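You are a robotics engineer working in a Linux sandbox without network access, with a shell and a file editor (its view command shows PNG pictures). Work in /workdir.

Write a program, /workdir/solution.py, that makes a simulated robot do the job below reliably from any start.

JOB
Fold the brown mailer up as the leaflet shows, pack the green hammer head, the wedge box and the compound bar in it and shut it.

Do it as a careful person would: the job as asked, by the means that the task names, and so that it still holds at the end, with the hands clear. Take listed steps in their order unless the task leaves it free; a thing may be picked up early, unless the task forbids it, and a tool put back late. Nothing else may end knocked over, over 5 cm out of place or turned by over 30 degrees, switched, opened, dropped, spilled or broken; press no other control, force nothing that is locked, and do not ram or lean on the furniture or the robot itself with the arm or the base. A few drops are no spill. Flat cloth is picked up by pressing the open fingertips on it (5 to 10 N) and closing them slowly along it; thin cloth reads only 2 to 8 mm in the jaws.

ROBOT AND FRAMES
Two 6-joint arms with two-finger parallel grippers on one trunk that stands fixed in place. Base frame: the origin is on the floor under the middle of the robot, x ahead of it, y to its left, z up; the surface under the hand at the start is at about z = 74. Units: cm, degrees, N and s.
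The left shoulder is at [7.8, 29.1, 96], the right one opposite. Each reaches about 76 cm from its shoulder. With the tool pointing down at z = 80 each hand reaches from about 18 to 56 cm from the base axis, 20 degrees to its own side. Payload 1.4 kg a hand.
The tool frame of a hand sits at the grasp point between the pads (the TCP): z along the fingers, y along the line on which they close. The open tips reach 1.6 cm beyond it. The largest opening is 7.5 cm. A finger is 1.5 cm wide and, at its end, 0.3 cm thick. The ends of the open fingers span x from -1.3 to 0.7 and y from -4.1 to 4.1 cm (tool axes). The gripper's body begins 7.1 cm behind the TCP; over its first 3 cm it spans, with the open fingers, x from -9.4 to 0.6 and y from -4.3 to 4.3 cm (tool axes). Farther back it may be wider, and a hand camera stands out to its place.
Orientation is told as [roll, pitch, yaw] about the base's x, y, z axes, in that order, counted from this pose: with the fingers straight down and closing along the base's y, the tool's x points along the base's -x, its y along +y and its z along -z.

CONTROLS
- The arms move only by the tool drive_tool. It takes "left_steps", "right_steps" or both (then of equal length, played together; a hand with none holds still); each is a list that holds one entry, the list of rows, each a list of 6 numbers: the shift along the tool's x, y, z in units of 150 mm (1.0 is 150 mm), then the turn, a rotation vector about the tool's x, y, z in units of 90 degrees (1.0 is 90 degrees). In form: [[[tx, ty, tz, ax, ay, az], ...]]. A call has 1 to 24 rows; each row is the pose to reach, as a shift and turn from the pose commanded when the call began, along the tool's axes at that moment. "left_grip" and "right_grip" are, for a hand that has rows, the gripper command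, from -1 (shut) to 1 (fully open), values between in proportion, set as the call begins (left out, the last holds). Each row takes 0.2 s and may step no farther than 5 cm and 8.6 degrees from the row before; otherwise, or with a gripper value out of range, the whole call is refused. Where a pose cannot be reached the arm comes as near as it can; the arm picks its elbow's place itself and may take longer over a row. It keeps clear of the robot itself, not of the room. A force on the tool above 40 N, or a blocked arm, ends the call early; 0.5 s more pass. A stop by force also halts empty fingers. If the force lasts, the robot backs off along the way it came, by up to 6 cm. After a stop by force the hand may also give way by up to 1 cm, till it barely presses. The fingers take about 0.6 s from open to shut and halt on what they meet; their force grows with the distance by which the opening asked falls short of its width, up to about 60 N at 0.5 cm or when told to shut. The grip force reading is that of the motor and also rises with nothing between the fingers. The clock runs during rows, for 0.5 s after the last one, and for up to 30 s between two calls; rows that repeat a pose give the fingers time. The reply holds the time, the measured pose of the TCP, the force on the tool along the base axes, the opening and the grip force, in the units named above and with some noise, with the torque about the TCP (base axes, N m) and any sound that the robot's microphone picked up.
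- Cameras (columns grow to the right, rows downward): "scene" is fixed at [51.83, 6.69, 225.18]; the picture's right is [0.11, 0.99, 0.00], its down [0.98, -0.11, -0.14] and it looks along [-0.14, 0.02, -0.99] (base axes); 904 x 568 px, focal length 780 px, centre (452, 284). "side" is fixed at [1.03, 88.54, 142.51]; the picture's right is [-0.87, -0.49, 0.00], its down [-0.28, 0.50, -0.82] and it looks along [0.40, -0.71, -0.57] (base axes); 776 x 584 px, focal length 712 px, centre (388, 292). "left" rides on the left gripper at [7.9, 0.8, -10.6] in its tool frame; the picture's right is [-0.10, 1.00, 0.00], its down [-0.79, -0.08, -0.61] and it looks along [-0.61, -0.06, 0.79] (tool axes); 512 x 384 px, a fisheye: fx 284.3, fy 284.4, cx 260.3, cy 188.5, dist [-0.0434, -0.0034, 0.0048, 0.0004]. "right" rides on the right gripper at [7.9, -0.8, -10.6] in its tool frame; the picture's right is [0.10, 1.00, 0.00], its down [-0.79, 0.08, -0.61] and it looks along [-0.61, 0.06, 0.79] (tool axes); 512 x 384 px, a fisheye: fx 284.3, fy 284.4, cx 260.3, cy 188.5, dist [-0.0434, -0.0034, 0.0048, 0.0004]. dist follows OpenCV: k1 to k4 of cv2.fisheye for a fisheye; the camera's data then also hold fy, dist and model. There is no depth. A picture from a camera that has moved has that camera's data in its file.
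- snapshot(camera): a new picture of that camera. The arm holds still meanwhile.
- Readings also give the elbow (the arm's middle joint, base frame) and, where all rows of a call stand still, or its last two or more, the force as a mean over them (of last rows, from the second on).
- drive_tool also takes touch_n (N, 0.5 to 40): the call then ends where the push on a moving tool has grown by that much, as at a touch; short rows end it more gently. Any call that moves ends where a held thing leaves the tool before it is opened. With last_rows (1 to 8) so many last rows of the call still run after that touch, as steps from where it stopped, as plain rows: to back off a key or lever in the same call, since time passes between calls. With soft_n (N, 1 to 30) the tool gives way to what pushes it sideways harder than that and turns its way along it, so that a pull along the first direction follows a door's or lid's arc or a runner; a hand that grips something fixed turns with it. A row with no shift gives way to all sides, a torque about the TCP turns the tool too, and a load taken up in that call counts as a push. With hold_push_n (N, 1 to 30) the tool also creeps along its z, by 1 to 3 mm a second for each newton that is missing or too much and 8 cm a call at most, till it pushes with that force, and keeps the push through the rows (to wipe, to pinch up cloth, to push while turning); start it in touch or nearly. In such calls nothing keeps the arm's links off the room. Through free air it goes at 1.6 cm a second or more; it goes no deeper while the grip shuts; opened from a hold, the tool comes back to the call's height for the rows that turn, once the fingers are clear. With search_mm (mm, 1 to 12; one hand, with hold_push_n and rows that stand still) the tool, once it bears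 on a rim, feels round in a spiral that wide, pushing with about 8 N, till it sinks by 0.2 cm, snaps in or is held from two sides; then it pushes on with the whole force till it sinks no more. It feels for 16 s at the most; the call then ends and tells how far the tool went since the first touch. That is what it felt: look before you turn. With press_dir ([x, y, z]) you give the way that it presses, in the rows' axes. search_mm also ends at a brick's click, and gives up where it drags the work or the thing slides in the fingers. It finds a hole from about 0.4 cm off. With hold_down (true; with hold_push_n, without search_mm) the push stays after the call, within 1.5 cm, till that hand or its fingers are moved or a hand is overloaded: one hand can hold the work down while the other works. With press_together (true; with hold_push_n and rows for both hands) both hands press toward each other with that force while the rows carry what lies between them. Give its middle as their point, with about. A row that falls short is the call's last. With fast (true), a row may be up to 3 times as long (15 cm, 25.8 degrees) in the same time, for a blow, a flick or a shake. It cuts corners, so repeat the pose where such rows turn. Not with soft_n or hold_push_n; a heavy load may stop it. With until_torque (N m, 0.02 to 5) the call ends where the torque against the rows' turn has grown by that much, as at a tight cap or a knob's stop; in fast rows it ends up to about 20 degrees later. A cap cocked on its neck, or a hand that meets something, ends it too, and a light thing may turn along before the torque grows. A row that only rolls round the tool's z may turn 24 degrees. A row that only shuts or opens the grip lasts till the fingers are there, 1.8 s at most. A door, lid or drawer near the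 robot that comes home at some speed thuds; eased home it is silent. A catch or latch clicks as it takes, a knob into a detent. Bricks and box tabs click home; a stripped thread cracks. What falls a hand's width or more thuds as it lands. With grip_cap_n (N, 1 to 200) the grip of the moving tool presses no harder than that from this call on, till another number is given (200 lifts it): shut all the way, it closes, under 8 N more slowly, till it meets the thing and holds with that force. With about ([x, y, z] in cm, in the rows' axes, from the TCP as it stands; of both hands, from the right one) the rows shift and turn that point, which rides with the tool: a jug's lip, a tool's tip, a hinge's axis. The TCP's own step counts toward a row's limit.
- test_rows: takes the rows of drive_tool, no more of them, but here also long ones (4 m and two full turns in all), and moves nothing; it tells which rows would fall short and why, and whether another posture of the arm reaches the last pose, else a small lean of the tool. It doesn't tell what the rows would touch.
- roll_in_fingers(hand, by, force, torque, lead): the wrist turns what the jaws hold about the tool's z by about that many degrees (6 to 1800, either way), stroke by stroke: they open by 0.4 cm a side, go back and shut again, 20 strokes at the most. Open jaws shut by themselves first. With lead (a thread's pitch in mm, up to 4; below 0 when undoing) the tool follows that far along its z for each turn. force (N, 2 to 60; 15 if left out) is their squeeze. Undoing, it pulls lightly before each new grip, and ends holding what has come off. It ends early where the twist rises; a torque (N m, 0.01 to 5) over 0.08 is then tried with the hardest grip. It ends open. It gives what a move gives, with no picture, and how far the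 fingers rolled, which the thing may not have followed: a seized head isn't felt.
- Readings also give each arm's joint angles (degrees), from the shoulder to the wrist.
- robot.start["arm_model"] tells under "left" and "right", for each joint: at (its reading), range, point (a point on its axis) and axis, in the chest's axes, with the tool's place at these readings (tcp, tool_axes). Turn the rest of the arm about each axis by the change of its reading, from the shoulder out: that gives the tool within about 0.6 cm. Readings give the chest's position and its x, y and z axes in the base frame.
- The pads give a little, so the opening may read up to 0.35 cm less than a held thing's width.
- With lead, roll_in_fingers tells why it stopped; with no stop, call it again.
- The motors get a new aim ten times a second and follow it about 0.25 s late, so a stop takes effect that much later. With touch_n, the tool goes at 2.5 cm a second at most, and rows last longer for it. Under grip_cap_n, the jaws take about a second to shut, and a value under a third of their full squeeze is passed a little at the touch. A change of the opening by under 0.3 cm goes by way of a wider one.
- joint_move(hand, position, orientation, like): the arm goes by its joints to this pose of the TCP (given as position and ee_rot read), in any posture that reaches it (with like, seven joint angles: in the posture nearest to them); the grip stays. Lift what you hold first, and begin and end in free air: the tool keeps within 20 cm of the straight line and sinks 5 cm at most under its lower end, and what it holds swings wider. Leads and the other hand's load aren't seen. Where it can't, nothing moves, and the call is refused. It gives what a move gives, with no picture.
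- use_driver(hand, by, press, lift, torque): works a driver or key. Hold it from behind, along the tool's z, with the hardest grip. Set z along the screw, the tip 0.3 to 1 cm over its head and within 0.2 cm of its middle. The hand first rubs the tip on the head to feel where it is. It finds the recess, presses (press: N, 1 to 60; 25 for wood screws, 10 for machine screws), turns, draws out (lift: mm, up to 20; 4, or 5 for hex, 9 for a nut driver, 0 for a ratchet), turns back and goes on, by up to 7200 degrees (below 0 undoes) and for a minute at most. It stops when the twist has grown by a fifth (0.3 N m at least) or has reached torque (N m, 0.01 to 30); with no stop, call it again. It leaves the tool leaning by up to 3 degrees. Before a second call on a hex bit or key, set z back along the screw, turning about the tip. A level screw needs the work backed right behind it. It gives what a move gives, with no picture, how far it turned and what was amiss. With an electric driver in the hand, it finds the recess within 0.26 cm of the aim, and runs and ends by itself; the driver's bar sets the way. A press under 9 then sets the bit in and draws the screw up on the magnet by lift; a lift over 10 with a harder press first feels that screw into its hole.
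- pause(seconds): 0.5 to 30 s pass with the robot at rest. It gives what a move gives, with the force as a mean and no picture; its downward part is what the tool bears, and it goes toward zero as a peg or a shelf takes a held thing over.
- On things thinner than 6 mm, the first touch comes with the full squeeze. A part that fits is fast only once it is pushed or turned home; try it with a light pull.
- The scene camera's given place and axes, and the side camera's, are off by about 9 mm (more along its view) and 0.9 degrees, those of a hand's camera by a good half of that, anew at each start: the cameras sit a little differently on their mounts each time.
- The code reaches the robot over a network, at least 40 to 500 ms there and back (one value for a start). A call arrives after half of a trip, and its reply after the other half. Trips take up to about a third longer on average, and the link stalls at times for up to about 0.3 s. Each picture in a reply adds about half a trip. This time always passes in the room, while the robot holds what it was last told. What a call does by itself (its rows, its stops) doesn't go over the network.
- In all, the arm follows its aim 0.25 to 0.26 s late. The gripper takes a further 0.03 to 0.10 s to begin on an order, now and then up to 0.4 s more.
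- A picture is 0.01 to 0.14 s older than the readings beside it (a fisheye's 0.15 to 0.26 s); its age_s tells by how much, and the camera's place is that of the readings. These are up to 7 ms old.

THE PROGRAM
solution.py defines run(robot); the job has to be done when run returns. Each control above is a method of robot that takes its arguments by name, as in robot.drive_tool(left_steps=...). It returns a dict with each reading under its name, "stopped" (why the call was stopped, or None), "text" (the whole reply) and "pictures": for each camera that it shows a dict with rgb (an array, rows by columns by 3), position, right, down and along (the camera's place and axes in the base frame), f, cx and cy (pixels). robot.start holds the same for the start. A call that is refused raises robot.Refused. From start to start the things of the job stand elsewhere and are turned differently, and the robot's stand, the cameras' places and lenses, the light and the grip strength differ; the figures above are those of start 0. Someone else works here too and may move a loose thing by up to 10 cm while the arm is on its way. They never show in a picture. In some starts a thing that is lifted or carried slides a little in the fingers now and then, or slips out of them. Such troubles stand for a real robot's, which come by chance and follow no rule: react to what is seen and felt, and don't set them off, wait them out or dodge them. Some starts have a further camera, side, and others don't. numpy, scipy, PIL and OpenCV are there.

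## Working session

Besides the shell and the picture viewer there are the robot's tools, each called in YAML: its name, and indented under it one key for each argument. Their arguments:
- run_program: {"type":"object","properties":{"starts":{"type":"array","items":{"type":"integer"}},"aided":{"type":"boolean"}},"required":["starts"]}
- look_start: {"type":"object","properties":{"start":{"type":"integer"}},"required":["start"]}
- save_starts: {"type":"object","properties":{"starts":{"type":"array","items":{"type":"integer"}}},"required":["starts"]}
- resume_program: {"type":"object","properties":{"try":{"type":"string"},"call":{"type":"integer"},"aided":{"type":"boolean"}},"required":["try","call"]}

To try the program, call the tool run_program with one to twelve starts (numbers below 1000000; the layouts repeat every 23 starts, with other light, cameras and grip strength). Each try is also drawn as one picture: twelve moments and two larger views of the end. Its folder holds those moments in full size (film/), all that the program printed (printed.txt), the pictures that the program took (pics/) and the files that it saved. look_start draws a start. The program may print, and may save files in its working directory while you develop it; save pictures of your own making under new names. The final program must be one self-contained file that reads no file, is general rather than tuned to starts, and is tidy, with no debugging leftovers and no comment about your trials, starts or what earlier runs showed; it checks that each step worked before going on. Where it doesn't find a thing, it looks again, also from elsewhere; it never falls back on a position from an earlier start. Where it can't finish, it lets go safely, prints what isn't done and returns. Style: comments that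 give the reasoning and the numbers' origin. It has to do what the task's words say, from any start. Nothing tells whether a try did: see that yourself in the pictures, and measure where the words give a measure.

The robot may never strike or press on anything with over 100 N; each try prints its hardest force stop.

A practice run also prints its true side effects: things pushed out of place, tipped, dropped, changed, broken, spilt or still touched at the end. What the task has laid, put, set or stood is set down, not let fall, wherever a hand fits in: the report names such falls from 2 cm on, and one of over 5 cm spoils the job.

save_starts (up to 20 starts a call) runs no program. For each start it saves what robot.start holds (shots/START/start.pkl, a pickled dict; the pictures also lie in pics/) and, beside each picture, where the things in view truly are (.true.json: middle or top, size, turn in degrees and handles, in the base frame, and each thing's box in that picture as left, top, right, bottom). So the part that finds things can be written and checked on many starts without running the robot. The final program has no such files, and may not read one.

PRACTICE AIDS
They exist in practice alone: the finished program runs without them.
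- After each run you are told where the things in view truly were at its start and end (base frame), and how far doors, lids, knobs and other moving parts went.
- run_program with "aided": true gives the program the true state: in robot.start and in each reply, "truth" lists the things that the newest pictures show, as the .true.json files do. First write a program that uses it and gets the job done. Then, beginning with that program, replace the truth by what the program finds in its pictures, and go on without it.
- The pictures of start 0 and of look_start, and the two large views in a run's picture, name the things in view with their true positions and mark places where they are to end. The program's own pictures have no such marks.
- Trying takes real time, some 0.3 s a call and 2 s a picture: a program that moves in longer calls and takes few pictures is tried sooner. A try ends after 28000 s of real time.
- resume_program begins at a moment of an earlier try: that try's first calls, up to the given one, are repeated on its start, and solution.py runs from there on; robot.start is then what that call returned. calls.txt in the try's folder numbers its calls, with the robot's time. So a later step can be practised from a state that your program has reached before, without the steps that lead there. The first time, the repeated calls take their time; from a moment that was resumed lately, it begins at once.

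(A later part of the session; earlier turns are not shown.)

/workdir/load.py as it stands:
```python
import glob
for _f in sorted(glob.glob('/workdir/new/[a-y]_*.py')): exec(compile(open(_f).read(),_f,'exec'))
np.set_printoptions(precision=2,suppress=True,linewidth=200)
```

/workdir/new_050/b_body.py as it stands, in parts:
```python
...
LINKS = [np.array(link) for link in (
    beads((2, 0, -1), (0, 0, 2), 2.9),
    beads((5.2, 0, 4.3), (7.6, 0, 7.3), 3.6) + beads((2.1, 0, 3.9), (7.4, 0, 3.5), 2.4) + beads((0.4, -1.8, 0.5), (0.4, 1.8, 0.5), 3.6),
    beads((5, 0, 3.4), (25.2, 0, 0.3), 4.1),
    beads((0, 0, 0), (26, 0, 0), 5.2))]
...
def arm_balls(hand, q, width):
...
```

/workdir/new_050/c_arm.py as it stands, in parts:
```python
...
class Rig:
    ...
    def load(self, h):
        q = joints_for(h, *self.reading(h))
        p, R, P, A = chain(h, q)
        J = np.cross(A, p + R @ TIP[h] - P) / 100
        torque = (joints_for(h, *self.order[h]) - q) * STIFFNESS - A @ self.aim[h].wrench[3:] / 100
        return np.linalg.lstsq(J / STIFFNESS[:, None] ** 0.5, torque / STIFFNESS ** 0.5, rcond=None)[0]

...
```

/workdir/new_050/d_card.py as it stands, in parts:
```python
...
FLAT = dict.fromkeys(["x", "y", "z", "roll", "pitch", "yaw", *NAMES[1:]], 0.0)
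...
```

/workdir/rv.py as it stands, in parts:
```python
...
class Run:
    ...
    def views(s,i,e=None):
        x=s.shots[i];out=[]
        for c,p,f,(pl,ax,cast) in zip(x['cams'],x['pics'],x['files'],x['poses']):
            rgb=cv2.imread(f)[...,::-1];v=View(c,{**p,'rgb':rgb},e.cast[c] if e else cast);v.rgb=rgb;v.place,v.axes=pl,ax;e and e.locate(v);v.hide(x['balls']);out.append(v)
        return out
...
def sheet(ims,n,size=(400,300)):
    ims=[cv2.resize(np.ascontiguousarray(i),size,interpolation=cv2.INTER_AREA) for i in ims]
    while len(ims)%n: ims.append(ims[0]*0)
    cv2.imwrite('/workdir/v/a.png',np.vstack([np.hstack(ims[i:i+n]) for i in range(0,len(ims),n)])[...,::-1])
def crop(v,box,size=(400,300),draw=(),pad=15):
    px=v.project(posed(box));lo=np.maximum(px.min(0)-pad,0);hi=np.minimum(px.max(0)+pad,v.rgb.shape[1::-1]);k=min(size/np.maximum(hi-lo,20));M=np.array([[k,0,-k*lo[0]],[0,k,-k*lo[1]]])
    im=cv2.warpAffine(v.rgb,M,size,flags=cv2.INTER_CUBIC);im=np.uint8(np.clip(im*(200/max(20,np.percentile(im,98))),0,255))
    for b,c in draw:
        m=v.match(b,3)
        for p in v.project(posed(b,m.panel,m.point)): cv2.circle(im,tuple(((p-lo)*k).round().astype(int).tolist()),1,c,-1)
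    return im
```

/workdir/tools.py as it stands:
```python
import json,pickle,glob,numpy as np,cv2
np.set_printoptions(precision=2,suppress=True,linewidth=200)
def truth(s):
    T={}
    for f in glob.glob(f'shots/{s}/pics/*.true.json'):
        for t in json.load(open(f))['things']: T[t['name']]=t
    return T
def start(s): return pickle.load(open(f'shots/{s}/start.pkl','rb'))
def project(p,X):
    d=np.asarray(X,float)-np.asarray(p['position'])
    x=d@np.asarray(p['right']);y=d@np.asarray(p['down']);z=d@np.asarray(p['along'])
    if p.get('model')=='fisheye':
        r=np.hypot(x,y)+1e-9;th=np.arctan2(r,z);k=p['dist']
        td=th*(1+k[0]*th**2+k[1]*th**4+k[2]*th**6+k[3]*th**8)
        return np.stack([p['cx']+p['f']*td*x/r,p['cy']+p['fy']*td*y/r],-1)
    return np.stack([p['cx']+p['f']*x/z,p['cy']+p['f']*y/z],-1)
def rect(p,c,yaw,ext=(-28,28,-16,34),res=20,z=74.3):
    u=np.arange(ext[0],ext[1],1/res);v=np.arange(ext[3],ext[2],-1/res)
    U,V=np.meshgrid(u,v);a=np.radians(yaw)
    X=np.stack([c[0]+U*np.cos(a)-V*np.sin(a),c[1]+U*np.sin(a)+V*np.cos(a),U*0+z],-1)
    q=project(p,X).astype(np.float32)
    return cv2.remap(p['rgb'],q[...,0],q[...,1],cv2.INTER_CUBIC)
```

run_program:
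  starts: [0,1,4,10,11,19]
  aided: true

```text
start 0: the program ran to its end; ended at 237 s after 230 calls; force stops 0; side effects: none; picture: runs/052_start0/film.png
truly, at the start (base frame, cm): brown mailer middle [31.3, 12.7, 74.1], turned -129.0 degrees; green hammer head middle [29.9, 43.0, 75.1], turned 113.0 degrees; brown mailer inside top [31.7, 12.5, 74.3], turned -129.0 degrees; wedge box middle [34.5, -12.6, 74.9], turned -58.0 degrees; compound bar middle [36.4, -35.3, 74.9], turned -57.0 degrees; brown mailer right back ear middle [30.6, -3.1, 74.1], turned to 0.0 degrees (shut 90.0, open 0.0); brown mailer right wall top middle [20.4, -0.8, 74.1], turned to 0.0 degrees (shut 90.0, open 0.0); brown mailer right outer wall middle [22.7, 2.0, 74.1], turned to 0.0 degrees (shut 90.0, open 0.0); brown mailer right inner wall middle [18.1, -3.6, 74.1], turned to 0.0 degrees (shut 90.0, open 0.0); brown mailer right lid wing middle [38.7, -8.3, 74.1], turned to 0.0 degrees (shut 90.0, open 0.0); brown mailer front wall middle [24.0, 18.7, 74.1], turned to 0.0 degrees (shut 90.0, open 0.0); brown mailer back wall middle [38.8, 6.7, 74.1], turned to -0.0 degrees (shut 90.0, open 0.0); brown mailer right front ear middle [16.0, 8.7, 74.1], turned to -0.0 degrees (shut 90.0, open 0.0); brown mailer lid middle [46.0, 0.9, 74.1], turned to -0.0 degrees (shut 90.0, open 0.0); brown mailer left front ear middle [32.1, 28.5, 74.1], turned to -0.0 degrees (shut 90.0, open 0.0); brown mailer left outer wall middle [39.9, 23.4, 74.1], turned to 0.0 degrees (shut 90.0, open 0.0)
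truly, at the end (base frame, cm): brown mailer middle [39.1, -3.7, 74.1], turned -88.0 degrees; green hammer head middle [40.2, 46.2, 75.1], turned 116.0 degrees; brown mailer inside top [39.5, -3.7, 74.3], turned -88.0 degrees; wedge box middle [42.7, -44.6, 74.9], turned -22.0 degrees; compound bar middle [54.3, -44.4, 74.9], turned -17.0 degrees; brown mailer right inner wall middle [39.9, -24.7, 74.2], turned to 0.1 degrees (shut 90.0, open 0.0); brown mailer right wall top middle [39.7, -21.1, 74.2], turned to -0.1 degrees (shut 90.0, open 0.0); brown mailer right front ear middle [30.4, -16.8, 75.2], turned to 0.1 degrees (shut 90.0, open 0.0); brown mailer left inner wall middle [38.3, 17.3, 74.2], turned to 0.0 degrees (shut 90.0, open 0.0); brown mailer right outer wall middle [39.6, -17.4, 74.2], turned to 0.0 degrees (shut 90.0, open 0.0); brown mailer left wall top middle [38.4, 13.7, 74.2], turned to -0.0 degrees (shut 90.0, open 0.0); brown mailer left outer wall middle [38.6, 10.0, 74.2], turned to 0.0 degrees (shut 90.0, open 0.0); brown mailer right back ear middle [48.9, -16.1, 74.2], turned to 0.0 degrees (shut 90.0, open 0.0); brown mailer left front ear middle [29.4, 8.7, 75.2], turned to 0.1 degrees (shut 90.0, open 0.0); brown mailer left back ear middle [48.0, 9.4, 74.2], turned to 0.1 degrees (shut 90.0, open 0.0); brown mailer front wall middle [29.8, -4.1, 75.2], turned to 18.4 degrees (shut 90.0, open 0.0)
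truly, parts that move: brown mailer right back ear turns from 90 (shut) to 0 (open) degrees: 0 at the start, 0 to 0 on the way, 0 at the end; brown mailer right wall top turns from 90 (shut) to 0 (open) degrees: 0 at the start, -0.1 to 0 on the way, -0.1 at the end; brown mailer right outer wall turns from 90 (shut) to 0 (open) degrees: 0 at the start, 0 to 0.2 on the way, 0 at the end; brown mailer right inner wall turns from 90 (shut) to 0 (open) degrees: 0 at the start, 0 to 0.1 on the way, 0.1 at the end; brown mailer right lid wing turns from 90 (shut) to 0 (open) degrees: 0 at the start, 0 to 0.1 on the way, 0.1 at the end; brown mailer front wall turns from 90 (shut) to 0 (open) degrees: 0 at the start, 0 to 47.7 on the way, 18.4 at the end; brown mailer back wall turns from 90 (shut) to 0 (open) degrees: -0 at the start, -0.1 to -0 on the way, 0 at the end; brown mailer right front ear turns from 90 (shut) to 0 (open) degrees: -0 at the start, -0 to 0.1 on the way, 0.1 at the end
FAIL Trouble('fold the front') [('job', 1499), ('fold', 1502), ('bend', 1489), ('achieve', 1486), ('require', 215)]

start 1: the program ran to its end; ended at 141 s after 149 calls; force stops 0; side effects: none; picture: runs/052_start1/film.png
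truly, at the start (base frame, cm): brown mailer middle [46.7, -17.4, 74.1], turned -21.0 degrees; green hammer head middle [33.3, 12.6, 75.1], turned -33.0 degrees; brown mailer inside top [46.9, -17.0, 74.3], turned -21.0 degrees; wedge box middle [31.7, -34.7, 74.9], turned 81.0 degrees; compound bar middle [39.8, -48.7, 74.9], turned -13.0 degrees; brown mailer left inner wall middle [27.1, -10.0, 74.1], turned to 0.0 degrees (shut 90.0, open 0.0); brown mailer left wall top middle [30.4, -11.2, 74.1], turned to 0.0 degrees (shut 90.0, open 0.0); brown mailer left back ear middle [38.1, -4.1, 74.1], turned to 0.0 degrees (shut 90.0, open 0.0); brown mailer left outer wall middle [33.9, -12.5, 74.1], turned to 0.0 degrees (shut 90.0, open 0.0); brown mailer left lid wing middle [42.4, 4.5, 74.1], turned to 0.0 degrees (shut 90.0, open 0.0); brown mailer left front ear middle [31.5, -21.6, 74.1], turned to -0.0 degrees (shut 90.0, open 0.0); brown mailer back wall middle [50.1, -8.4, 74.1], turned to -0.0 degrees (shut 90.0, open 0.0); brown mailer front wall middle [43.4, -26.2, 74.1], turned to 0.0 degrees (shut 90.0, open 0.0); brown mailer lid middle [53.4, 0.3, 74.1], turned to -0.0 degrees (shut 90.0, open 0.0); brown mailer tuck flap middle [56.5, 8.7, 74.1], turned to -0.0 degrees (shut 90.0, open 0.0); brown mailer right front ear middle [55.4, -30.6, 74.1], turned to -0.0 degrees (shut 90.0, open 0.0)
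truly, at the end (base frame, cm): brown mailer middle [46.7, -17.4, 74.1], turned -21.0 degrees; green hammer head middle [39.2, 45.2, 75.1], turned 114.0 degrees; brown mailer inside top [46.9, -17.0, 74.3], turned -21.0 degrees; wedge box middle [31.7, -34.7, 74.9], turned 81.0 degrees; compound bar middle [39.8, -48.7, 74.9], turned -13.0 degrees; brown mailer left front ear middle [31.5, -21.6, 74.1], turned to -0.0 degrees (shut 90.0, open 0.0); brown mailer front wall middle [43.4, -26.2, 74.1], turned to 0.0 degrees (shut 90.0, open 0.0); brown mailer left outer wall middle [33.9, -12.5, 74.1], turned to 0.0 degrees (shut 90.0, open 0.0); brown mailer left wall top middle [30.4, -11.2, 74.1], turned to 0.0 degrees (shut 90.0, open 0.0); brown mailer left inner wall middle [27.1, -10.0, 74.1], turned to 0.0 degrees (shut 90.0, open 0.0); brown mailer right front ear middle [55.4, -30.6, 74.1], turned to -0.0 degrees (shut 90.0, open 0.0); brown mailer left back ear middle [38.1, -4.1, 74.1], turned to 0.0 degrees (shut 90.0, open 0.0); brown mailer left lid wing middle [42.4, 4.5, 74.1], turned to 0.0 degrees (shut 90.0, open 0.0); brown mailer right outer wall middle [59.5, -22.2, 74.1], turned to 0.0 degrees (shut 90.0, open 0.0); brown mailer back wall middle [50.1, -8.4, 74.1], turned to -0.0 degrees (shut 90.0, open 0.0); brown mailer right wall top middle [63.0, -23.5, 74.1], turned to 0.0 degrees (shut 90.0, open 0.0)
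truly, parts that move: brown mailer left inner wall turns from 90 (shut) to 0 (open) degrees: 0 at the start, 0 to 0 on the way, 0 at the end; brown mailer left wall top turns from 90 (shut) to 0 (open) degrees: 0 at the start, 0 to 0 on the way, 0 at the end; brown mailer left back ear turns from 90 (shut) to 0 (open) degrees: 0 at the start, 0 to 0 on the way, 0 at the end; brown mailer left outer wall turns from 90 (shut) to 0 (open) degrees: 0 at the start, 0 to 0 on the way, 0 at the end; brown mailer left lid wing turns from 90 (shut) to 0 (open) degrees: 0 at the start, 0 to 0 on the way, 0 at the end; brown mailer left front ear turns from 90 (shut) to 0 (open) degrees: -0 at the start, -0 to -0 on the way, -0 at the end; brown mailer back wall turns from 90 (shut) to 0 (open) degrees: -0 at the start, -0 to -0 on the way, -0 at the end; brown mailer front wall turns from 90 (shut) to 0 (open) degrees: 0 at the start, 0 to 0 on the way, 0 at the end
FAIL Trouble('clear the wedge box away') [('job', 1495), ('achieve', 1486), ('require', 215)]

start 4: the program ran to its end; ended at 383 s after 376 calls; force stops 0; side effects: post box front is still touched; picture: runs/052_start4/film.png
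truly, at the start (base frame, cm): brown mailer middle [25.6, -7.2, 74.1], turned -104.0 degrees; green hammer head middle [42.4, 20.8, 75.1], turned -36.0 degrees; brown mailer inside top [26.0, -7.3, 74.3], turned -104.0 degrees; wedge box middle [30.0, -42.2, 74.9], turned 130.0 degrees; compound bar middle [48.1, -35.9, 74.9], turned -30.0 degrees; brown mailer left outer wall middle [29.0, 6.0, 74.1], turned to 0.0 degrees (shut 90.0, open 0.0); brown mailer left wall top middle [29.9, 9.6, 74.1], turned to 0.0 degrees (shut 90.0, open 0.0); brown mailer left front ear middle [19.7, 7.4, 74.1], turned to -0.0 degrees (shut 90.0, open 0.0); brown mailer left back ear middle [37.8, 2.8, 74.1], turned to 0.0 degrees (shut 90.0, open 0.0); brown mailer left inner wall middle [30.8, 13.1, 74.1], turned to 0.0 degrees (shut 90.0, open 0.0); brown mailer front wall middle [16.4, -4.9, 74.1], turned to 0.0 degrees (shut 90.0, open 0.0); brown mailer back wall middle [34.8, -9.6, 74.1], turned to -0.0 degrees (shut 90.0, open 0.0); brown mailer right lid wing middle [41.1, -23.2, 74.1], turned to 0.0 degrees (shut 90.0, open 0.0); brown mailer left lid wing middle [46.8, -0.5, 74.1], turned to 0.0 degrees (shut 90.0, open 0.0); brown mailer right back ear middle [31.6, -21.9, 74.1], turned to 0.0 degrees (shut 90.0, open 0.0); brown mailer right inner wall middle [20.4, -27.6, 74.1], turned to 0.0 degrees (shut 90.0, open 0.0)
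truly, at the end (base frame, cm): brown mailer middle [39.6, -8.7, 74.1], turned -90.0 degrees; green hammer head middle [40.2, 45.4, 75.1], turned -66.0 degrees; brown mailer inside top [40.0, -8.7, 74.3], turned -90.0 degrees; wedge box middle [40.5, -46.3, 74.9], turned 156.0 degrees; compound bar middle [52.3, -45.9, 74.9], turned -19.0 degrees; brown mailer front wall middle [33.2, -8.7, 77.5], turned to 86.3 degrees (shut 90.0, open 0.0); brown mailer right front ear middle [33.3, -21.5, 77.4], turned to 0.0 degrees (shut 90.0, open 0.0); brown mailer right outer wall middle [39.6, -22.4, 74.2], turned to 0.5 degrees (shut 90.0, open 0.0); brown mailer right wall top middle [39.6, -26.1, 74.2], turned to -0.1 degrees (shut 90.0, open 0.0); brown mailer back wall middle [48.9, -8.7, 75.4], turned to 21.4 degrees (shut 90.0, open 0.0); brown mailer left front ear middle [35.6, 2.6, 77.5], turned to 60.7 degrees (shut 90.0, open 0.0); brown mailer right inner wall middle [39.7, -29.7, 74.2], turned to 0.0 degrees (shut 90.0, open 0.0); brown mailer right back ear middle [48.8, -21.4, 75.3], turned to 0.3 degrees (shut 90.0, open 0.0); brown mailer left outer wall middle [39.5, 5.0, 74.2], turned to 0.3 degrees (shut 90.0, open 0.0); brown mailer left wall top middle [39.5, 8.7, 74.2], turned to 0.6 degrees (shut 90.0, open 0.0); brown mailer left back ear middle [48.7, 4.1, 75.3], turned to -1.5 degrees (shut 90.0, open 0.0)
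truly, parts that move: brown mailer left outer wall turns from 90 (shut) to 0 (open) degrees: 0 at the start, -0.1 to 1.7 on the way, 0.3 at the end; brown mailer left wall top turns from 90 (shut) to 0 (open) degrees: 0 at the start, -0.1 to 0.7 on the way, 0.6 at the end; brown mailer left front ear turns from 90 (shut) to 0 (open) degrees: -0 at the start, -0 to 146.7 on the way, 60.7 at the end; brown mailer left back ear turns from 90 (shut) to 0 (open) degrees: 0 at the start, -1.5 to 0.6 on the way, -1.5 at the end; brown mailer left inner wall turns from 90 (shut) to 0 (open) degrees: 0 at the start, 0 to 0.3 on the way, 0.2 at the end; brown mailer front wall turns from 90 (shut) to 0 (open) degrees: 0 at the start, 0 to 129.4 on the way, 86.3 at the end; brown mailer back wall turns from 90 (shut) to 0 (open) degrees: -0 at the start, -0.1 to 78.1 on the way, 21.4 at the end; brown mailer right lid wing turns from 90 (shut) to 0 (open) degrees: 0 at the start, 0 to 0.4 on the way, 0.2 at the end
FAIL Trouble('fold the left back ear and the left front ear') [('job', 1499), ('fold', 1507), ('bend', 1489), ('achieve', 1486), ('require', 215)]

start 10: the program ran to its end; ended at 389 s after 362 calls; force stops 0; side effects: post box front is still touched; picture: runs/052_start10/film.png
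truly, at the start (base frame, cm): brown mailer middle [45.4, -4.0, 74.1], turned -86.0 degrees; green hammer head middle [52.4, 30.5, 75.1], turned -176.0 degrees; brown mailer inside top [45.8, -4.0, 74.3], turned -86.0 degrees; wedge box middle [43.5, -36.4, 74.9], turned -125.0 degrees; compound bar middle [70.1, -34.7, 74.9], turned -15.0 degrees; brown mailer right front ear middle [37.0, -17.4, 74.1], turned to -0.0 degrees (shut 90.0, open 0.0); brown mailer right inner wall middle [47.0, -25.0, 74.1], turned to 0.0 degrees (shut 90.0, open 0.0); brown mailer right wall top middle [46.7, -21.4, 74.1], turned to 0.0 degrees (shut 90.0, open 0.0); brown mailer right outer wall middle [46.5, -17.7, 74.1], turned to 0.0 degrees (shut 90.0, open 0.0); brown mailer front wall middle [36.0, -4.7, 74.1], turned to 0.0 degrees (shut 90.0, open 0.0); brown mailer right back ear middle [55.7, -16.0, 74.1], turned to 0.0 degrees (shut 90.0, open 0.0); brown mailer back wall middle [54.9, -3.3, 74.1], turned to -0.0 degrees (shut 90.0, open 0.0); brown mailer right lid wing middle [65.2, -14.3, 74.1], turned to 0.0 degrees (shut 90.0, open 0.0); brown mailer left inner wall middle [43.9, 16.9, 74.1], turned to 0.0 degrees (shut 90.0, open 0.0); brown mailer left front ear middle [35.1, 8.0, 74.1], turned to -0.0 degrees (shut 90.0, open 0.0); brown mailer left wall top middle [44.1, 13.3, 74.1], turned to 0.0 degrees (shut 90.0, open 0.0)
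truly, at the end (base frame, cm): brown mailer middle [40.3, -0.8, 74.1], turned -90.0 degrees; green hammer head middle [39.1, 45.4, 75.1], turned 116.0 degrees; brown mailer inside top [40.7, -0.8, 74.3], turned -90.0 degrees; wedge box middle [40.3, -45.8, 74.9], turned 156.0 degrees; compound bar middle [52.4, -45.9, 74.9], turned -19.0 degrees; brown mailer front wall middle [33.9, -0.8, 77.5], turned to 86.7 degrees (shut 90.0, open 0.0); brown mailer right front ear middle [33.9, -13.6, 77.4], turned to 0.0 degrees (shut 90.0, open 0.0); brown mailer right outer wall middle [40.3, -14.5, 74.2], turned to 0.1 degrees (shut 90.0, open 0.0); brown mailer right wall top middle [40.3, -18.2, 74.2], turned to -0.1 degrees (shut 90.0, open 0.0); brown mailer right inner wall middle [40.3, -21.8, 74.2], turned to 0.1 degrees (shut 90.0, open 0.0); brown mailer back wall middle [49.6, -0.8, 75.4], turned to 21.7 degrees (shut 90.0, open 0.0); brown mailer right back ear middle [49.4, -13.6, 75.3], turned to 0.1 degrees (shut 90.0, open 0.0); brown mailer left front ear middle [36.4, 10.5, 77.5], turned to 62.1 degrees (shut 90.0, open 0.0); brown mailer left outer wall middle [40.3, 12.9, 74.2], turned to 0.3 degrees (shut 90.0, open 0.0); brown mailer left back ear middle [49.5, 11.9, 75.3], turned to -1.5 degrees (shut 90.0, open 0.0); brown mailer left wall top middle [40.3, 16.6, 74.2], turned to 0.7 degrees (shut 90.0, open 0.0)
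truly, parts that move: brown mailer right front ear turns from 90 (shut) to 0 (open) degrees: -0 at the start, -0 to -0 on the way, 0 at the end; brown mailer right inner wall turns from 90 (shut) to 0 (open) degrees: 0 at the start, 0 to 0.1 on the way, 0.1 at the end; brown mailer right wall top turns from 90 (shut) to 0 (open) degrees: 0 at the start, -0.1 to 0 on the way, -0.1 at the end; brown mailer right outer wall turns from 90 (shut) to 0 (open) degrees: 0 at the start, 0 to 0.3 on the way, 0.1 at the end; brown mailer front wall turns from 90 (shut) to 0 (open) degrees: 0 at the start, 0 to 129.8 on the way, 86.7 at the end; brown mailer right back ear turns from 90 (shut) to 0 (open) degrees: 0 at the start, 0 to 0.2 on the way, 0.1 at the end; brown mailer back wall turns from 90 (shut) to 0 (open) degrees: -0 at the start, -0.1 to 78.2 on the way, 21.7 at the end; brown mailer right lid wing turns from 90 (shut) to 0 (open) degrees: 0 at the start, 0 to 0.1 on the way, -0 at the end
FAIL Trouble('fold the left back ear and the left front ear') [('job', 1499), ('fold', 1507), ('bend', 1489), ('achieve', 1486), ('require', 215)]

start 11: the program ran to its end; ended at 474 s after 372 calls; force stops 0; side effects: post box front is still touched; picture: runs/052_start11/film.png
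truly, at the start (base frame, cm): brown mailer middle [40.1, -2.9, 74.1], turned -60.0 degrees; green hammer head middle [54.1, 44.7, 75.1], turned -176.0 degrees; brown mailer inside top [40.4, -2.7, 74.3], turned -60.0 degrees; wedge box middle [33.2, -22.1, 74.9], turned -35.0 degrees; compound bar middle [62.1, -19.1, 74.9], turned 109.0 degrees; brown mailer left outer wall middle [33.2, 8.9, 74.1], turned to 0.0 degrees (shut 90.0, open 0.0); brown mailer left wall top middle [31.4, 12.1, 74.1], turned to 0.0 degrees (shut 90.0, open 0.0); brown mailer right front ear middle [38.4, -18.6, 74.1], turned to -0.0 degrees (shut 90.0, open 0.0); brown mailer left inner wall middle [29.5, 15.3, 74.1], turned to 0.0 degrees (shut 90.0, open 0.0); brown mailer left front ear middle [25.6, 3.4, 74.1], turned to -0.0 degrees (shut 90.0, open 0.0); brown mailer left back ear middle [41.8, 12.8, 74.1], turned to 0.0 degrees (shut 90.0, open 0.0); brown mailer front wall middle [31.9, -7.7, 74.1], turned to 0.0 degrees (shut 90.0, open 0.0); brown mailer right outer wall middle [47.0, -14.8, 74.1], turned to 0.0 degrees (shut 90.0, open 0.0); brown mailer right wall top middle [48.8, -17.9, 74.1], turned to 0.0 degrees (shut 90.0, open 0.0); brown mailer right inner wall middle [50.6, -21.1, 74.1], turned to 0.0 degrees (shut 90.0, open 0.0); brown mailer back wall middle [48.3, 1.9, 74.1], turned to -0.0 degrees (shut 90.0, open 0.0)
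truly, at the end (base frame, cm): brown mailer middle [40.6, -1.2, 74.1], turned -91.0 degrees; green hammer head middle [54.1, 44.7, 75.1], turned -176.0 degrees; brown mailer inside top [41.0, -1.2, 74.3], turned -91.0 degrees; wedge box middle [35.8, -46.3, 74.9], turned -30.0 degrees; compound bar middle [48.2, -43.6, 74.9], turned 161.0 degrees; brown mailer front wall middle [34.3, -1.1, 77.5], turned to 86.5 degrees (shut 90.0, open 0.0); brown mailer right front ear middle [34.0, -13.8, 77.4], turned to 0.0 degrees (shut 90.0, open 0.0); brown mailer right outer wall middle [40.4, -14.9, 74.2], turned to 0.1 degrees (shut 90.0, open 0.0); brown mailer right wall top middle [40.3, -18.6, 74.2], turned to -0.1 degrees (shut 90.0, open 0.0); brown mailer back wall middle [49.9, -1.4, 75.4], turned to 21.9 degrees (shut 90.0, open 0.0); brown mailer right inner wall middle [40.2, -22.2, 74.2], turned to -0.0 degrees (shut 90.0, open 0.0); brown mailer left front ear middle [37.0, 10.1, 77.5], turned to 64.4 degrees (shut 90.0, open 0.0); brown mailer right back ear middle [49.5, -14.1, 75.4], turned to 0.3 degrees (shut 90.0, open 0.0); brown mailer left outer wall middle [40.9, 12.5, 74.2], turned to 0.1 degrees (shut 90.0, open 0.0); brown mailer left wall top middle [40.9, 16.2, 74.2], turned to 0.7 degrees (shut 90.0, open 0.0); brown mailer left back ear middle [50.0, 11.4, 75.3], turned to -1.4 degrees (shut 90.0, open 0.0)
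truly, parts that move: brown mailer left outer wall turns from 90 (shut) to 0 (open) degrees: 0 at the start, -0.1 to 1.9 on the way, 0.1 at the end; brown mailer left wall top turns from 90 (shut) to 0 (open) degrees: 0 at the start, -0.1 to 0.8 on the way, 0.7 at the end; brown mailer right front ear turns from 90 (shut) to 0 (open) degrees: -0 at the start, -0 to -0 on the way, 0 at the end; brown mailer left inner wall turns from 90 (shut) to 0 (open) degrees: 0 at the start, 0 to 0.4 on the way, 0.3 at the end; brown mailer left front ear turns from 90 (shut) to 0 (open) degrees: -0 at the start, -0 to 151.9 on the way, 64.4 at the end; brown mailer left back ear turns from 90 (shut) to 0 (open) degrees: 0 at the start, -1.5 to 0.7 on the way, -1.4 at the end; brown mailer front wall turns from 90 (shut) to 0 (open) degrees: 0 at the start, 0 to 129.7 on the way, 86.5 at the end; brown mailer right outer wall turns from 90 (shut) to 0 (open) degrees: 0 at the start, 0 to 0.7 on the way, 0.1 at the end
FAIL Trouble('fold the left back ear and the left front ear') [('job', 1499), ('fold', 1507), ('bend', 1489), ('achieve', 1486), ('require', 215)]

start 19: the program ran to its end; ended at 696 s after 568 calls; force stops 1, the hardest at 40 N; side effects: post compound on the floor; post compound was dropped, not set down; picture: runs/052_start19/film.png
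truly, at the start (base frame, cm): brown mailer middle [42.3, 14.7, 74.1], turned -99.0 degrees; green hammer head middle [51.3, 56.0, 75.1], turned -101.0 degrees; brown mailer inside top [42.6, 14.6, 74.3], turned -99.0 degrees; wedge box middle [46.0, -28.4, 74.9], turned -73.0 degrees; compound bar middle [35.8, -15.5, 74.9], turned -172.0 degrees; brown mailer front wall middle [32.9, 16.1, 74.1], turned to 0.0 degrees (shut 90.0, open 0.0); brown mailer right front ear middle [31.1, 3.5, 74.1], turned to -0.0 degrees (shut 90.0, open 0.0); brown mailer left front ear middle [34.9, 28.7, 74.1], turned to -0.0 degrees (shut 90.0, open 0.0); brown mailer right inner wall middle [39.1, -6.1, 74.1], turned to 0.0 degrees (shut 90.0, open 0.0); brown mailer right wall top middle [39.7, -2.5, 74.1], turned to 0.0 degrees (shut 90.0, open 0.0); brown mailer left outer wall middle [44.3, 28.2, 74.1], turned to 0.0 degrees (shut 90.0, open 0.0); brown mailer right outer wall middle [40.2, 1.1, 74.1], turned to 0.0 degrees (shut 90.0, open 0.0); brown mailer left wall top middle [44.9, 31.9, 74.1], turned to 0.0 degrees (shut 90.0, open 0.0); brown mailer left inner wall middle [45.4, 35.5, 74.1], turned to 0.0 degrees (shut 90.0, open 0.0); brown mailer back wall middle [51.7, 13.3, 74.1], turned to -0.0 degrees (shut 90.0, open 0.0); brown mailer left back ear middle [53.4, 25.9, 74.1], turned to 0.0 degrees (shut 90.0, open 0.0)
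truly, at the end (base frame, cm): brown mailer middle [40.2, -1.0, 74.1], turned -92.0 degrees; green hammer head middle [39.6, 4.0, 75.4], turned -92.0 degrees; brown mailer inside top [40.6, -1.0, 74.3], turned -92.0 degrees; wedge box middle [40.6, -0.5, 75.2], turned -1.0 degrees; brown mailer right lid wing middle [46.9, -12.9, 86.9], turned to 0.3 degrees (shut 90.0, open 0.0); brown mailer left lid wing middle [47.6, 10.5, 86.9], turned to 1.3 degrees (shut 90.0, open 0.0); brown mailer right wall top middle [39.9, -11.0, 80.9], turned to 83.3 degrees (shut 90.0, open 0.0); brown mailer left wall top middle [40.5, 9.1, 80.9], turned to 83.1 degrees (shut 90.0, open 0.0); brown mailer right outer wall middle [39.9, -11.3, 77.5], turned to 89.6 degrees (shut 90.0, open 0.0); brown mailer right inner wall middle [39.9, -10.6, 77.6], turned to 96.1 degrees (shut 90.0, open 0.0); brown mailer left outer wall middle [40.5, 9.4, 77.5], turned to 89.6 degrees (shut 90.0, open 0.0); brown mailer left inner wall middle [40.5, 8.7, 77.6], turned to 96.3 degrees (shut 90.0, open 0.0); brown mailer right back ear middle [43.6, -11.1, 77.6], turned to 89.5 degrees (shut 90.0, open 0.0); brown mailer left back ear middle [44.1, 8.9, 77.6], turned to 89.5 degrees (shut 90.0, open 0.0); brown mailer tuck flap middle [47.9, -1.2, 95.8], turned to 0.5 degrees (shut 90.0, open 0.0); brown mailer lid middle [47.3, -1.2, 86.8], turned to 0.2 degrees (shut 90.0, open 0.0)
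truly, parts that move: brown mailer front wall turns from 90 (shut) to 0 (open) degrees: 0 at the start, 0 to 129.8 on the way, 87.8 at the end; brown mailer right front ear turns from 90 (shut) to 0 (open) degrees: -0 at the start, -0 to 151.2 on the way, 89.5 at the end; brown mailer left front ear turns from 90 (shut) to 0 (open) degrees: -0 at the start, -0 to 152.7 on the way, 89.5 at the end; brown mailer right inner wall turns from 90 (shut) to 0 (open) degrees: 0 at the start, 0 to 110 on the way, 96.1 at the end; brown mailer right wall top turns from 90 (shut) to 0 (open) degrees: 0 at the start, -0.1 to 99.5 on the way, 83.3 at the end; brown mailer left outer wall turns from 90 (shut) to 0 (open) degrees: 0 at the start, -0.1 to 90.4 on the way, 89.6 at the end; brown mailer right outer wall turns from 90 (shut) to 0 (open) degrees: 0 at the start, 0 to 90.5 on the way, 89.6 at the end; brown mailer left wall top turns from 90 (shut) to 0 (open) degrees: 0 at the start, -0.1 to 97.7 on the way, 83.1 at the end
FAIL Trouble('the compound bar is nowhere to be seen') [('job', 1499), ('fold', 1516), ('achieve', 1483), ('seek', 842)]
```

```bash
cd /workdir; N(){ echo "=== $1"; cat runs/052_start$1/notes.txt | sed -n "$2" | cut -c1-140 | sed 's/green hammer head/ham/; s/wedge box/wdg/; s/compound bar/bar/'; }; N 0 '/raise_front/,$p' | head -24; N 1 '8,22p'; N 10 '/raise_front/,/fold_ears/p'; N 19 '1,$p' | grep -v "seek.*None\| got "
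```

```text
=== 0
#154 raise_front
  route [array([ 39.,  -4., -86.])] 3.57 | t146 
  nip 6.29 [-0.2  0.5  0.5] 6.2 | t157 
  nip 6.35 [-0.4  0.4  0.6] 6.16 | t164 
  SEE 44 | t167 38.7 -3.7 -87 fr=18
   >> right hand out of reach, approached as far as the arm can: row 5 (row 5: the arm would meet the robot's body; short by 0.6 cm and 0.0 
fold the front: a pose was out of reach; trying again
  SEE 45 | t184 38.7 -3.7 -87
#185 raise_front
   >> right hand out of reach, approached as far as the arm can: row 5 (row 5: the arm would meet the robot's body; short by 0.4 cm and 0.0 
fold the front: a pose was out of reach; trying again
  SEE 46 | t202 38.6 -3.7 -87
#200 raise_front
   >> right hand out of reach, approached as far as the arm can: row 4 (row 4: the arm would meet the robot's body; short by 0.3 cm and 0.0 
fold the front: a pose was out of reach; trying again
  SEE 47 | t219 38.6 -3.7 -87
#215 raise_front
   >> right hand out of reach, approached as far as the arm can: row 4 (row 4: the arm would meet the robot's body; short by 0.4 cm and 0.0 
fold the front: a pose was out of reach; trying again
  SEE 48 | t236 39.1 -3.7 -88
FAIL Trouble('fold the front') [('job', 1499), ('fold', 1502), ('bend', 1489), ('achieve', 1486), ('require', 215)]
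=== 1
  got 2.19 | t55 
#62 set_aside wdg
  close wdg 0.52 32.25 -33.3 174.0 | t68 
  close wdg 0.85 32.25 -34.8 81.0 | t71 
  close wdg 0.5 32.25 -33.3 174.0 | t74 
  seek wdg None 0.75 32.0 -34.8 84.0 | t76 
  close wdg 0.52 32.25 -33.3 168.0 | t80 
clear the wdg away: the wedge box is not where it was seen; trying again
  seek wdg None 0.74 32.0 -34.8 84.0 | t85 
#87 set_aside wdg
  close wdg 0.51 32.25 -33.3 168.0 | t89 
  close wdg 0.84 32.25 -34.8 81.0 | t92 
  close wdg 0.49 32.5 -33.3 174.0 | t95 
  seek wdg None 0.74 32.0 -34.8 84.0 | t97 
  close wdg 0.53 32.25 -33.3 168.0 | t101 
=== 10
#123 raise_front
  route [array([ 41.5,  -4. , -86. ])] 3.57 | t128 
  nip 6.68 [0.  0.3 0.2] 6.33 | t138 
  nip 6.49 [-0.3  0.3  0.2] 6.18 | t147 
  SEE 38 | t150 42.3 -4 -86 fr=17
  down [ 0.1  0.1 -0.1] 6.01 | t160 
  hooked [ 0.   0.  -0.3] 6.02 | t162 
  up [-0.1 -0.5 -0.1] 6.03 | t166 
  SEE 39 | t174 42.5 -4.1 -85 fr=53
#159 crease_front
  over [ 0.2 -0.2 -0.1] 0.19 | t186 
  SEE 40 | t193 39 -3.2 -86 fr=65
#175 raise_back
  SEE 41 | t202 37.3 -3.3 -109 fr=83
  before [-0.1  0.  -0.3] 0.0 | t207 
  under [-0.3 -0.1 -0.2] 0.0 | t209 
  SEE 42 | t212 37.7 -3.1 -108 fr=65 ba=2
  up [-0.1  0.2  0.5] 0.0 | t223 
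  SEE 43 | t233 38 -2.9 -106
#208 crease_back
  over [-1.2  1.9  2. ] 0.0 | t258 
  SEE 44 | t267 38 -3 -106
#234 fold_ears left
=== 19

  calibrated 24 1 10 12 1 | t47 
#52 set_aside wdg
  close wdg 0.83 46.4 -28.15 108.0 | t54 
#62 set_aside bar
  close bar 0.86 36.0 -15.1 9.0 | t72 
   >> heard: thud
  route [array([ 39.,  -4., -86.])] 3.02 | t92 
  stroke [ 39.  -4. -86.] | t108 39.3 0.7 -87
  stroke [ 39.  -4. -86.] | t120 38.9 -2.6 -86
  stroke [ 39.  -4. -86.] | t133 38.8 -3.6 -86
  calibrated 37 2 16 17 2 | t159 
#136 raise_front
  route [array([ 39.,  -4., -86.])] 3.58 | t159 
  nip 6.62 [-0.   0.3  0.3] 6.32 | t170 
  nip 6.43 [-0.2  0.5  0.3] 6.17 | t178 
  SEE 40 | t182 38.6 -3.6 -86 fr=19
  down [ 0.1 -0.  -0.2] 6.01 | t193 
  hooked [ 0.2 -0.8 -0.6] 6.04 | t195 
  up [-0.1 -0.1 -0. ] 6.05 | t199 
  SEE 41 | t209 38.8 -3.7 -85 fr=50
#172 crease_front
  over [ 0.2 -0.3 -0.1] 0.25 | t220 
  SEE 42 | t227 39.1 -4.1 -85 fr=66
#186 raise_back
  SEE 43 | t238 37 -3.7 -110 fr=84
  before [-0.2  0.  -0.3] 0.02 | t244 
  under [-0.3 -0.1 -0.2] 0.02 | t246 
  SEE 44 | t249 37.3 -3.4 -109 fr=66 ba=3
  up [-0.1  0.1  0.4] 0.02 | t262 
  SEE 45 | t272 37.4 -3.1 -107 ba=30
#219 crease_back
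  over [-0.1 -0.4 -0.7] 0.02 | t300 
  SEE 46 | t310 37 -3 -109 Rbe=-3
#245 fold_ears left
  SEE 47 | t325 40 -1.4 -91 Lbe=-3
  SEE 48 | t335 40.1 -1.3 -91 fr=86 ba=75
  ear [-0.  -0.3 -0.2] 0.01 | t352 
  ear [-0.   0.3  0.3] 0.01 | t370 
  SEE 49 | t374 40.1 -1.3 -91 ba=72 Lfe=81 Lbe=77
#301 fold_ears right
  SEE 50 | t381 40.5 -1.1 -91
  SEE 51 | t391 40.4 -1.2 -91
  ear [-0.1 -0.3 -0.1] 0.0 | t409 
  ear [0.  0.4 0.2] 0.0 | t427 
  SEE 52 | t431 40.5 -1.2 -91 Rfe=81 Rbe=76
#351 lock_side right
  SEE 53 | t433 40.5 -1.2 -91
  under [-0.1  0.1  0.2] 0.0 | t440 
  up [ 0.4  0.3 -0.1] 6.83 | t447 
  half [-0.5  0.3  0.4] 6.84 | t451 
  propped [-0.1  0.   0.3] 0.0 | t461 
  level [-0.7  0.6  1. ] 6.84 | t474 
  down [-0.2  0.8  0.6] 4.24 | t479 
  shut [ 0.3  0.7 -0.3] 0.83 | t481 
   >> heard: click, click
   >> stopped in row 5 (right hand): the force on the tool passed its limit at 40 N (the readings are from after the stop); the commanded po
  pressed [0.1 1.1 0.9] 0.92 | t485 
  SEE 54 | t491 40.5 -0.6 -91 fr=90 ba=86 Rfe=90 Rw=90 Rr=83 Rl=96
#394 lock_side left
  SEE 55 | t497 40.4 -0.6 -91 Rbe=90
  SEE 56 | t506 40.6 -0.6 -91
  under [-0.1  0.1  0.4] 0.02 | t514 
  up [0.4 0.2 0.1] 6.85 | t520 
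  half [-0.3  0.3  0.5] 6.86 | t524 
  level [-0.8  0.5  0.9] 6.86 | t526 
  down [-0.2  0.8  0.8] 4.25 | t531 
  shut [-0.1  0.7 -0.1] 0.84 | t533 
   >> heard: click, click
  pressed [-0.2  1.   0.8] 0.92 | t535 
  SEE 57 | t541 40.2 -1 -92 Lfe=90 Lw=90 Lr=83 Ll=96
  SEE 58 | t548 40.2 -1 -92 Lbe=90
#443 pack ham
  close ham 0.62 51.95 56.5 168.0 | t552 
  over [-0.2  0.4  0.4] 2.17 | t566 
  SEE 61 | t576 40.2 -1 -92
#464 pack wdg
  close wdg 0.83 56.25 -42.5 123.0 | t581 
pack the wdg: the fingers closed to 0.0 cm on the wedge box; trying again
  SEE 64 | t593 40.2 -1 -92
#481 pack wdg
  close wdg 0.81 62.55 -43.35 123.0 | t599 
   >> stopped in row 8 (right hand): the held thing left the tool; the commanded pose is now the measured one
pack the wdg: stopped in row 8 (right hand): the held thing left the tool; the commanded pose is now the measured one; trying again
  SEE 67 | t613 40.2 -1 -92
#499 pack wdg
  close wdg 0.82 61.2 -42.95 126.0 | t619 
  over [-0.1  0.1 -0.1] 3.92 | t634 
  SEE 70 | t644 40.2 -1 -92
#520 pack bar
  close bar 0.07 53.5 -46.5 135.0 | t649 
  seek bar left 0.02 70.0 -19.2 108.0 | t656 
  seek bar right 0.14 51.2 19.6 45.0 | t658 
  seek bar left 0.14 70.8 -39.6 123.0 | t662 
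  seek bar right 0.07 43.2 4.8 135.0 | t666 
  seek bar left 0.14 17.6 -28.4 90.0 | t669 
  seek bar right 0.07 36.4 4.0 90.0 | t673 
pack the bar: the compound bar is nowhere to be seen; trying again
  seek bar left 0.02 72.0 -24.0 108.0 | t678 
  seek bar right 0.09 36.4 4.4 90.0 | t681 
  seek bar left 0.13 70.8 -38.0 102.0 | t684 
  seek bar right 0.08 69.2 -48.0 135.0 | t688 
  seek bar left 0.15 17.6 -28.4 90.0 | t692 
  seek bar right 0.08 47.6 13.2 168.0 | t695 
FAIL Trouble('the bar is nowhere to be seen') [('job', 1499), ('fold', 1516), ('achieve', 1483), ('seek', 842)]
```

```bash
cd /workdir && cat > q9.py <<'E'
from rv import *
for f in sorted(glob.glob('runs/05*/log.pkl')):
    L=pickle.load(open(f,'rb'));best=(99,)
    for i,(n,k,r) in enumerate(L):
        if 'right_position' not in r: continue
        q=np.delete(r['right_joint angles'],2);B=arm_balls('right',q,r['right_gripper_width']);x,y,z,rad=B[:-len(LINKS[3])-len(LINKS[2])].T;g=np.hypot(np.maximum(x-16,0),np.maximum(z-89.2,0))-rad;j=g.argmin()
        if "robot's body" in r['text']: print(f[5:-8],i,q,'%.1f'%g[j],j,len(g),B[j],r['right_ee_rot'])
        elif g[j]<best[0]: best=(round(g[j],1),i,j,B[j])
    print('   ok',f[5:-8],*best)
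E
python3 q9.py | cut -c1-200
```

```text
050_start0 161 [ 62.8   8.2 137.    5.4  97.9 -20.6] 0.9 90 118 [ 18.61 -15.04  89.12   1.7 ] [-18.3, -24.6, 85.3]
   ok 050_start0 3.2 145 22 [20.3  -1.5  81.63  1.1 ]
050_start1 199 [ 58.1   7.4 153.3 -15.3  93.8 -33.6] 0.5 75 118 [18.1  -3.09 88.79  1.6 ] [-23.6, -26.3, 96.1]
   ok 050_start1 1.0 195 73 [18.49 -5.79 90.02  1.6 ]
   ok 050_start10 4.5 33 57 [ 21.64 -30.55  87.24   1.1 ]
   ok 050_start11 3.0 33 56 [ 19.17 -20.76  91.73   1.1 ]
   ok 050_start12 2.5 45 17 [ 18.28 -17.73  91.27   0.6 ]
   ok 050_start19 1.7 179 105 [20.5  -8.33 90.16  2.9 ]
050_start21 180 [ 57.1   4.1 144.5   3.8  91.  -31.5] 1.4 22 118 [18.48 -8.06 85.96  1.1 ] [-16.0, -22.8, 91.6]
   ok 050_start21 2.8 35 56 [ 19.09 -29.98  91.62   1.1 ]
   ok 050_start3 2.3 43 17 [ 18.16 -17.82  91.17   0.6 ]
   ok 050_start4 1.1 167 72 [18.7  -6.22 89.31  1.6 ]
050_start9 243 [ 57.4   8.7 153.3 -15.7  93.1 -33.3] 0.7 75 118 [18.3  -3.27 88.29  1.6 ] [-22.3, -26.0, 95.0]
   ok 050_start9 1.1 240 72 [18.73 -7.14 89.41  1.6 ]
052_start0 174 [ 52.3   7.  159.1 -27.2  87.2 -43.7] 1.1 75 118 [18.75 -5.25 88.69  1.6 ] [-29.6, -30.1, 105.2]
052_start0 189 [ 52.2   7.4 158.8 -27.1  86.8 -43.6] 1.2 75 118 [18.8  -5.17 88.64  1.6 ] [-29.2, -30.2, 105.0]
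052_start0 204 [ 52.2   6.6 158.7 -26.2  86.6 -43.8] 1.2 75 118 [18.76 -5.18 88.87  1.6 ] [-29.2, -30.3, 105.4]
052_start0 219 [ 52.3   6.  158.7 -25.5  86.6 -43.2] 1.1 75 118 [18.7  -5.18 89.04  1.6 ] [-28.7, -30.5, 104.7]
   ok 052_start0 1.1 220 75 [18.69 -5.2  89.03  1.6 ]
   ok 052_start1 2.4 31 54 [ 18.66 -17.1   91.51   1.1 ]
   ok 052_start10 4.6 33 57 [ 21.74 -30.56  87.3    1.1 ]
   ok 052_start11 2.9 33 56 [ 19.17 -20.82  91.7    1.1 ]
   ok 052_start19 2.7 156 75 [20.27 -6.74 86.4   1.6 ]
   ok 052_start4 2.2 158 105 [ 20.96 -20.71  90.54   2.9 ]
```

```bash
cd /workdir && cat > q7.py <<'E'
from rv import *
import sys
ims=[]
for a in sys.argv[1:]:
    n,k=a.split('/');r=Run(n.replace('_','_start'));k=int(k)
    for v in r.views(k): ims.append(crop(v,{**FLAT,**r.shots[k].get('gauge',r.shots[k]['box'])}))
    while len(ims)%4: ims.append(ims[0]*0)
sheet(ims,4)
E
python3 q7.py 052_19/45 052_19/50 052_19/52 052_19/54
```

```text
(no output)
```

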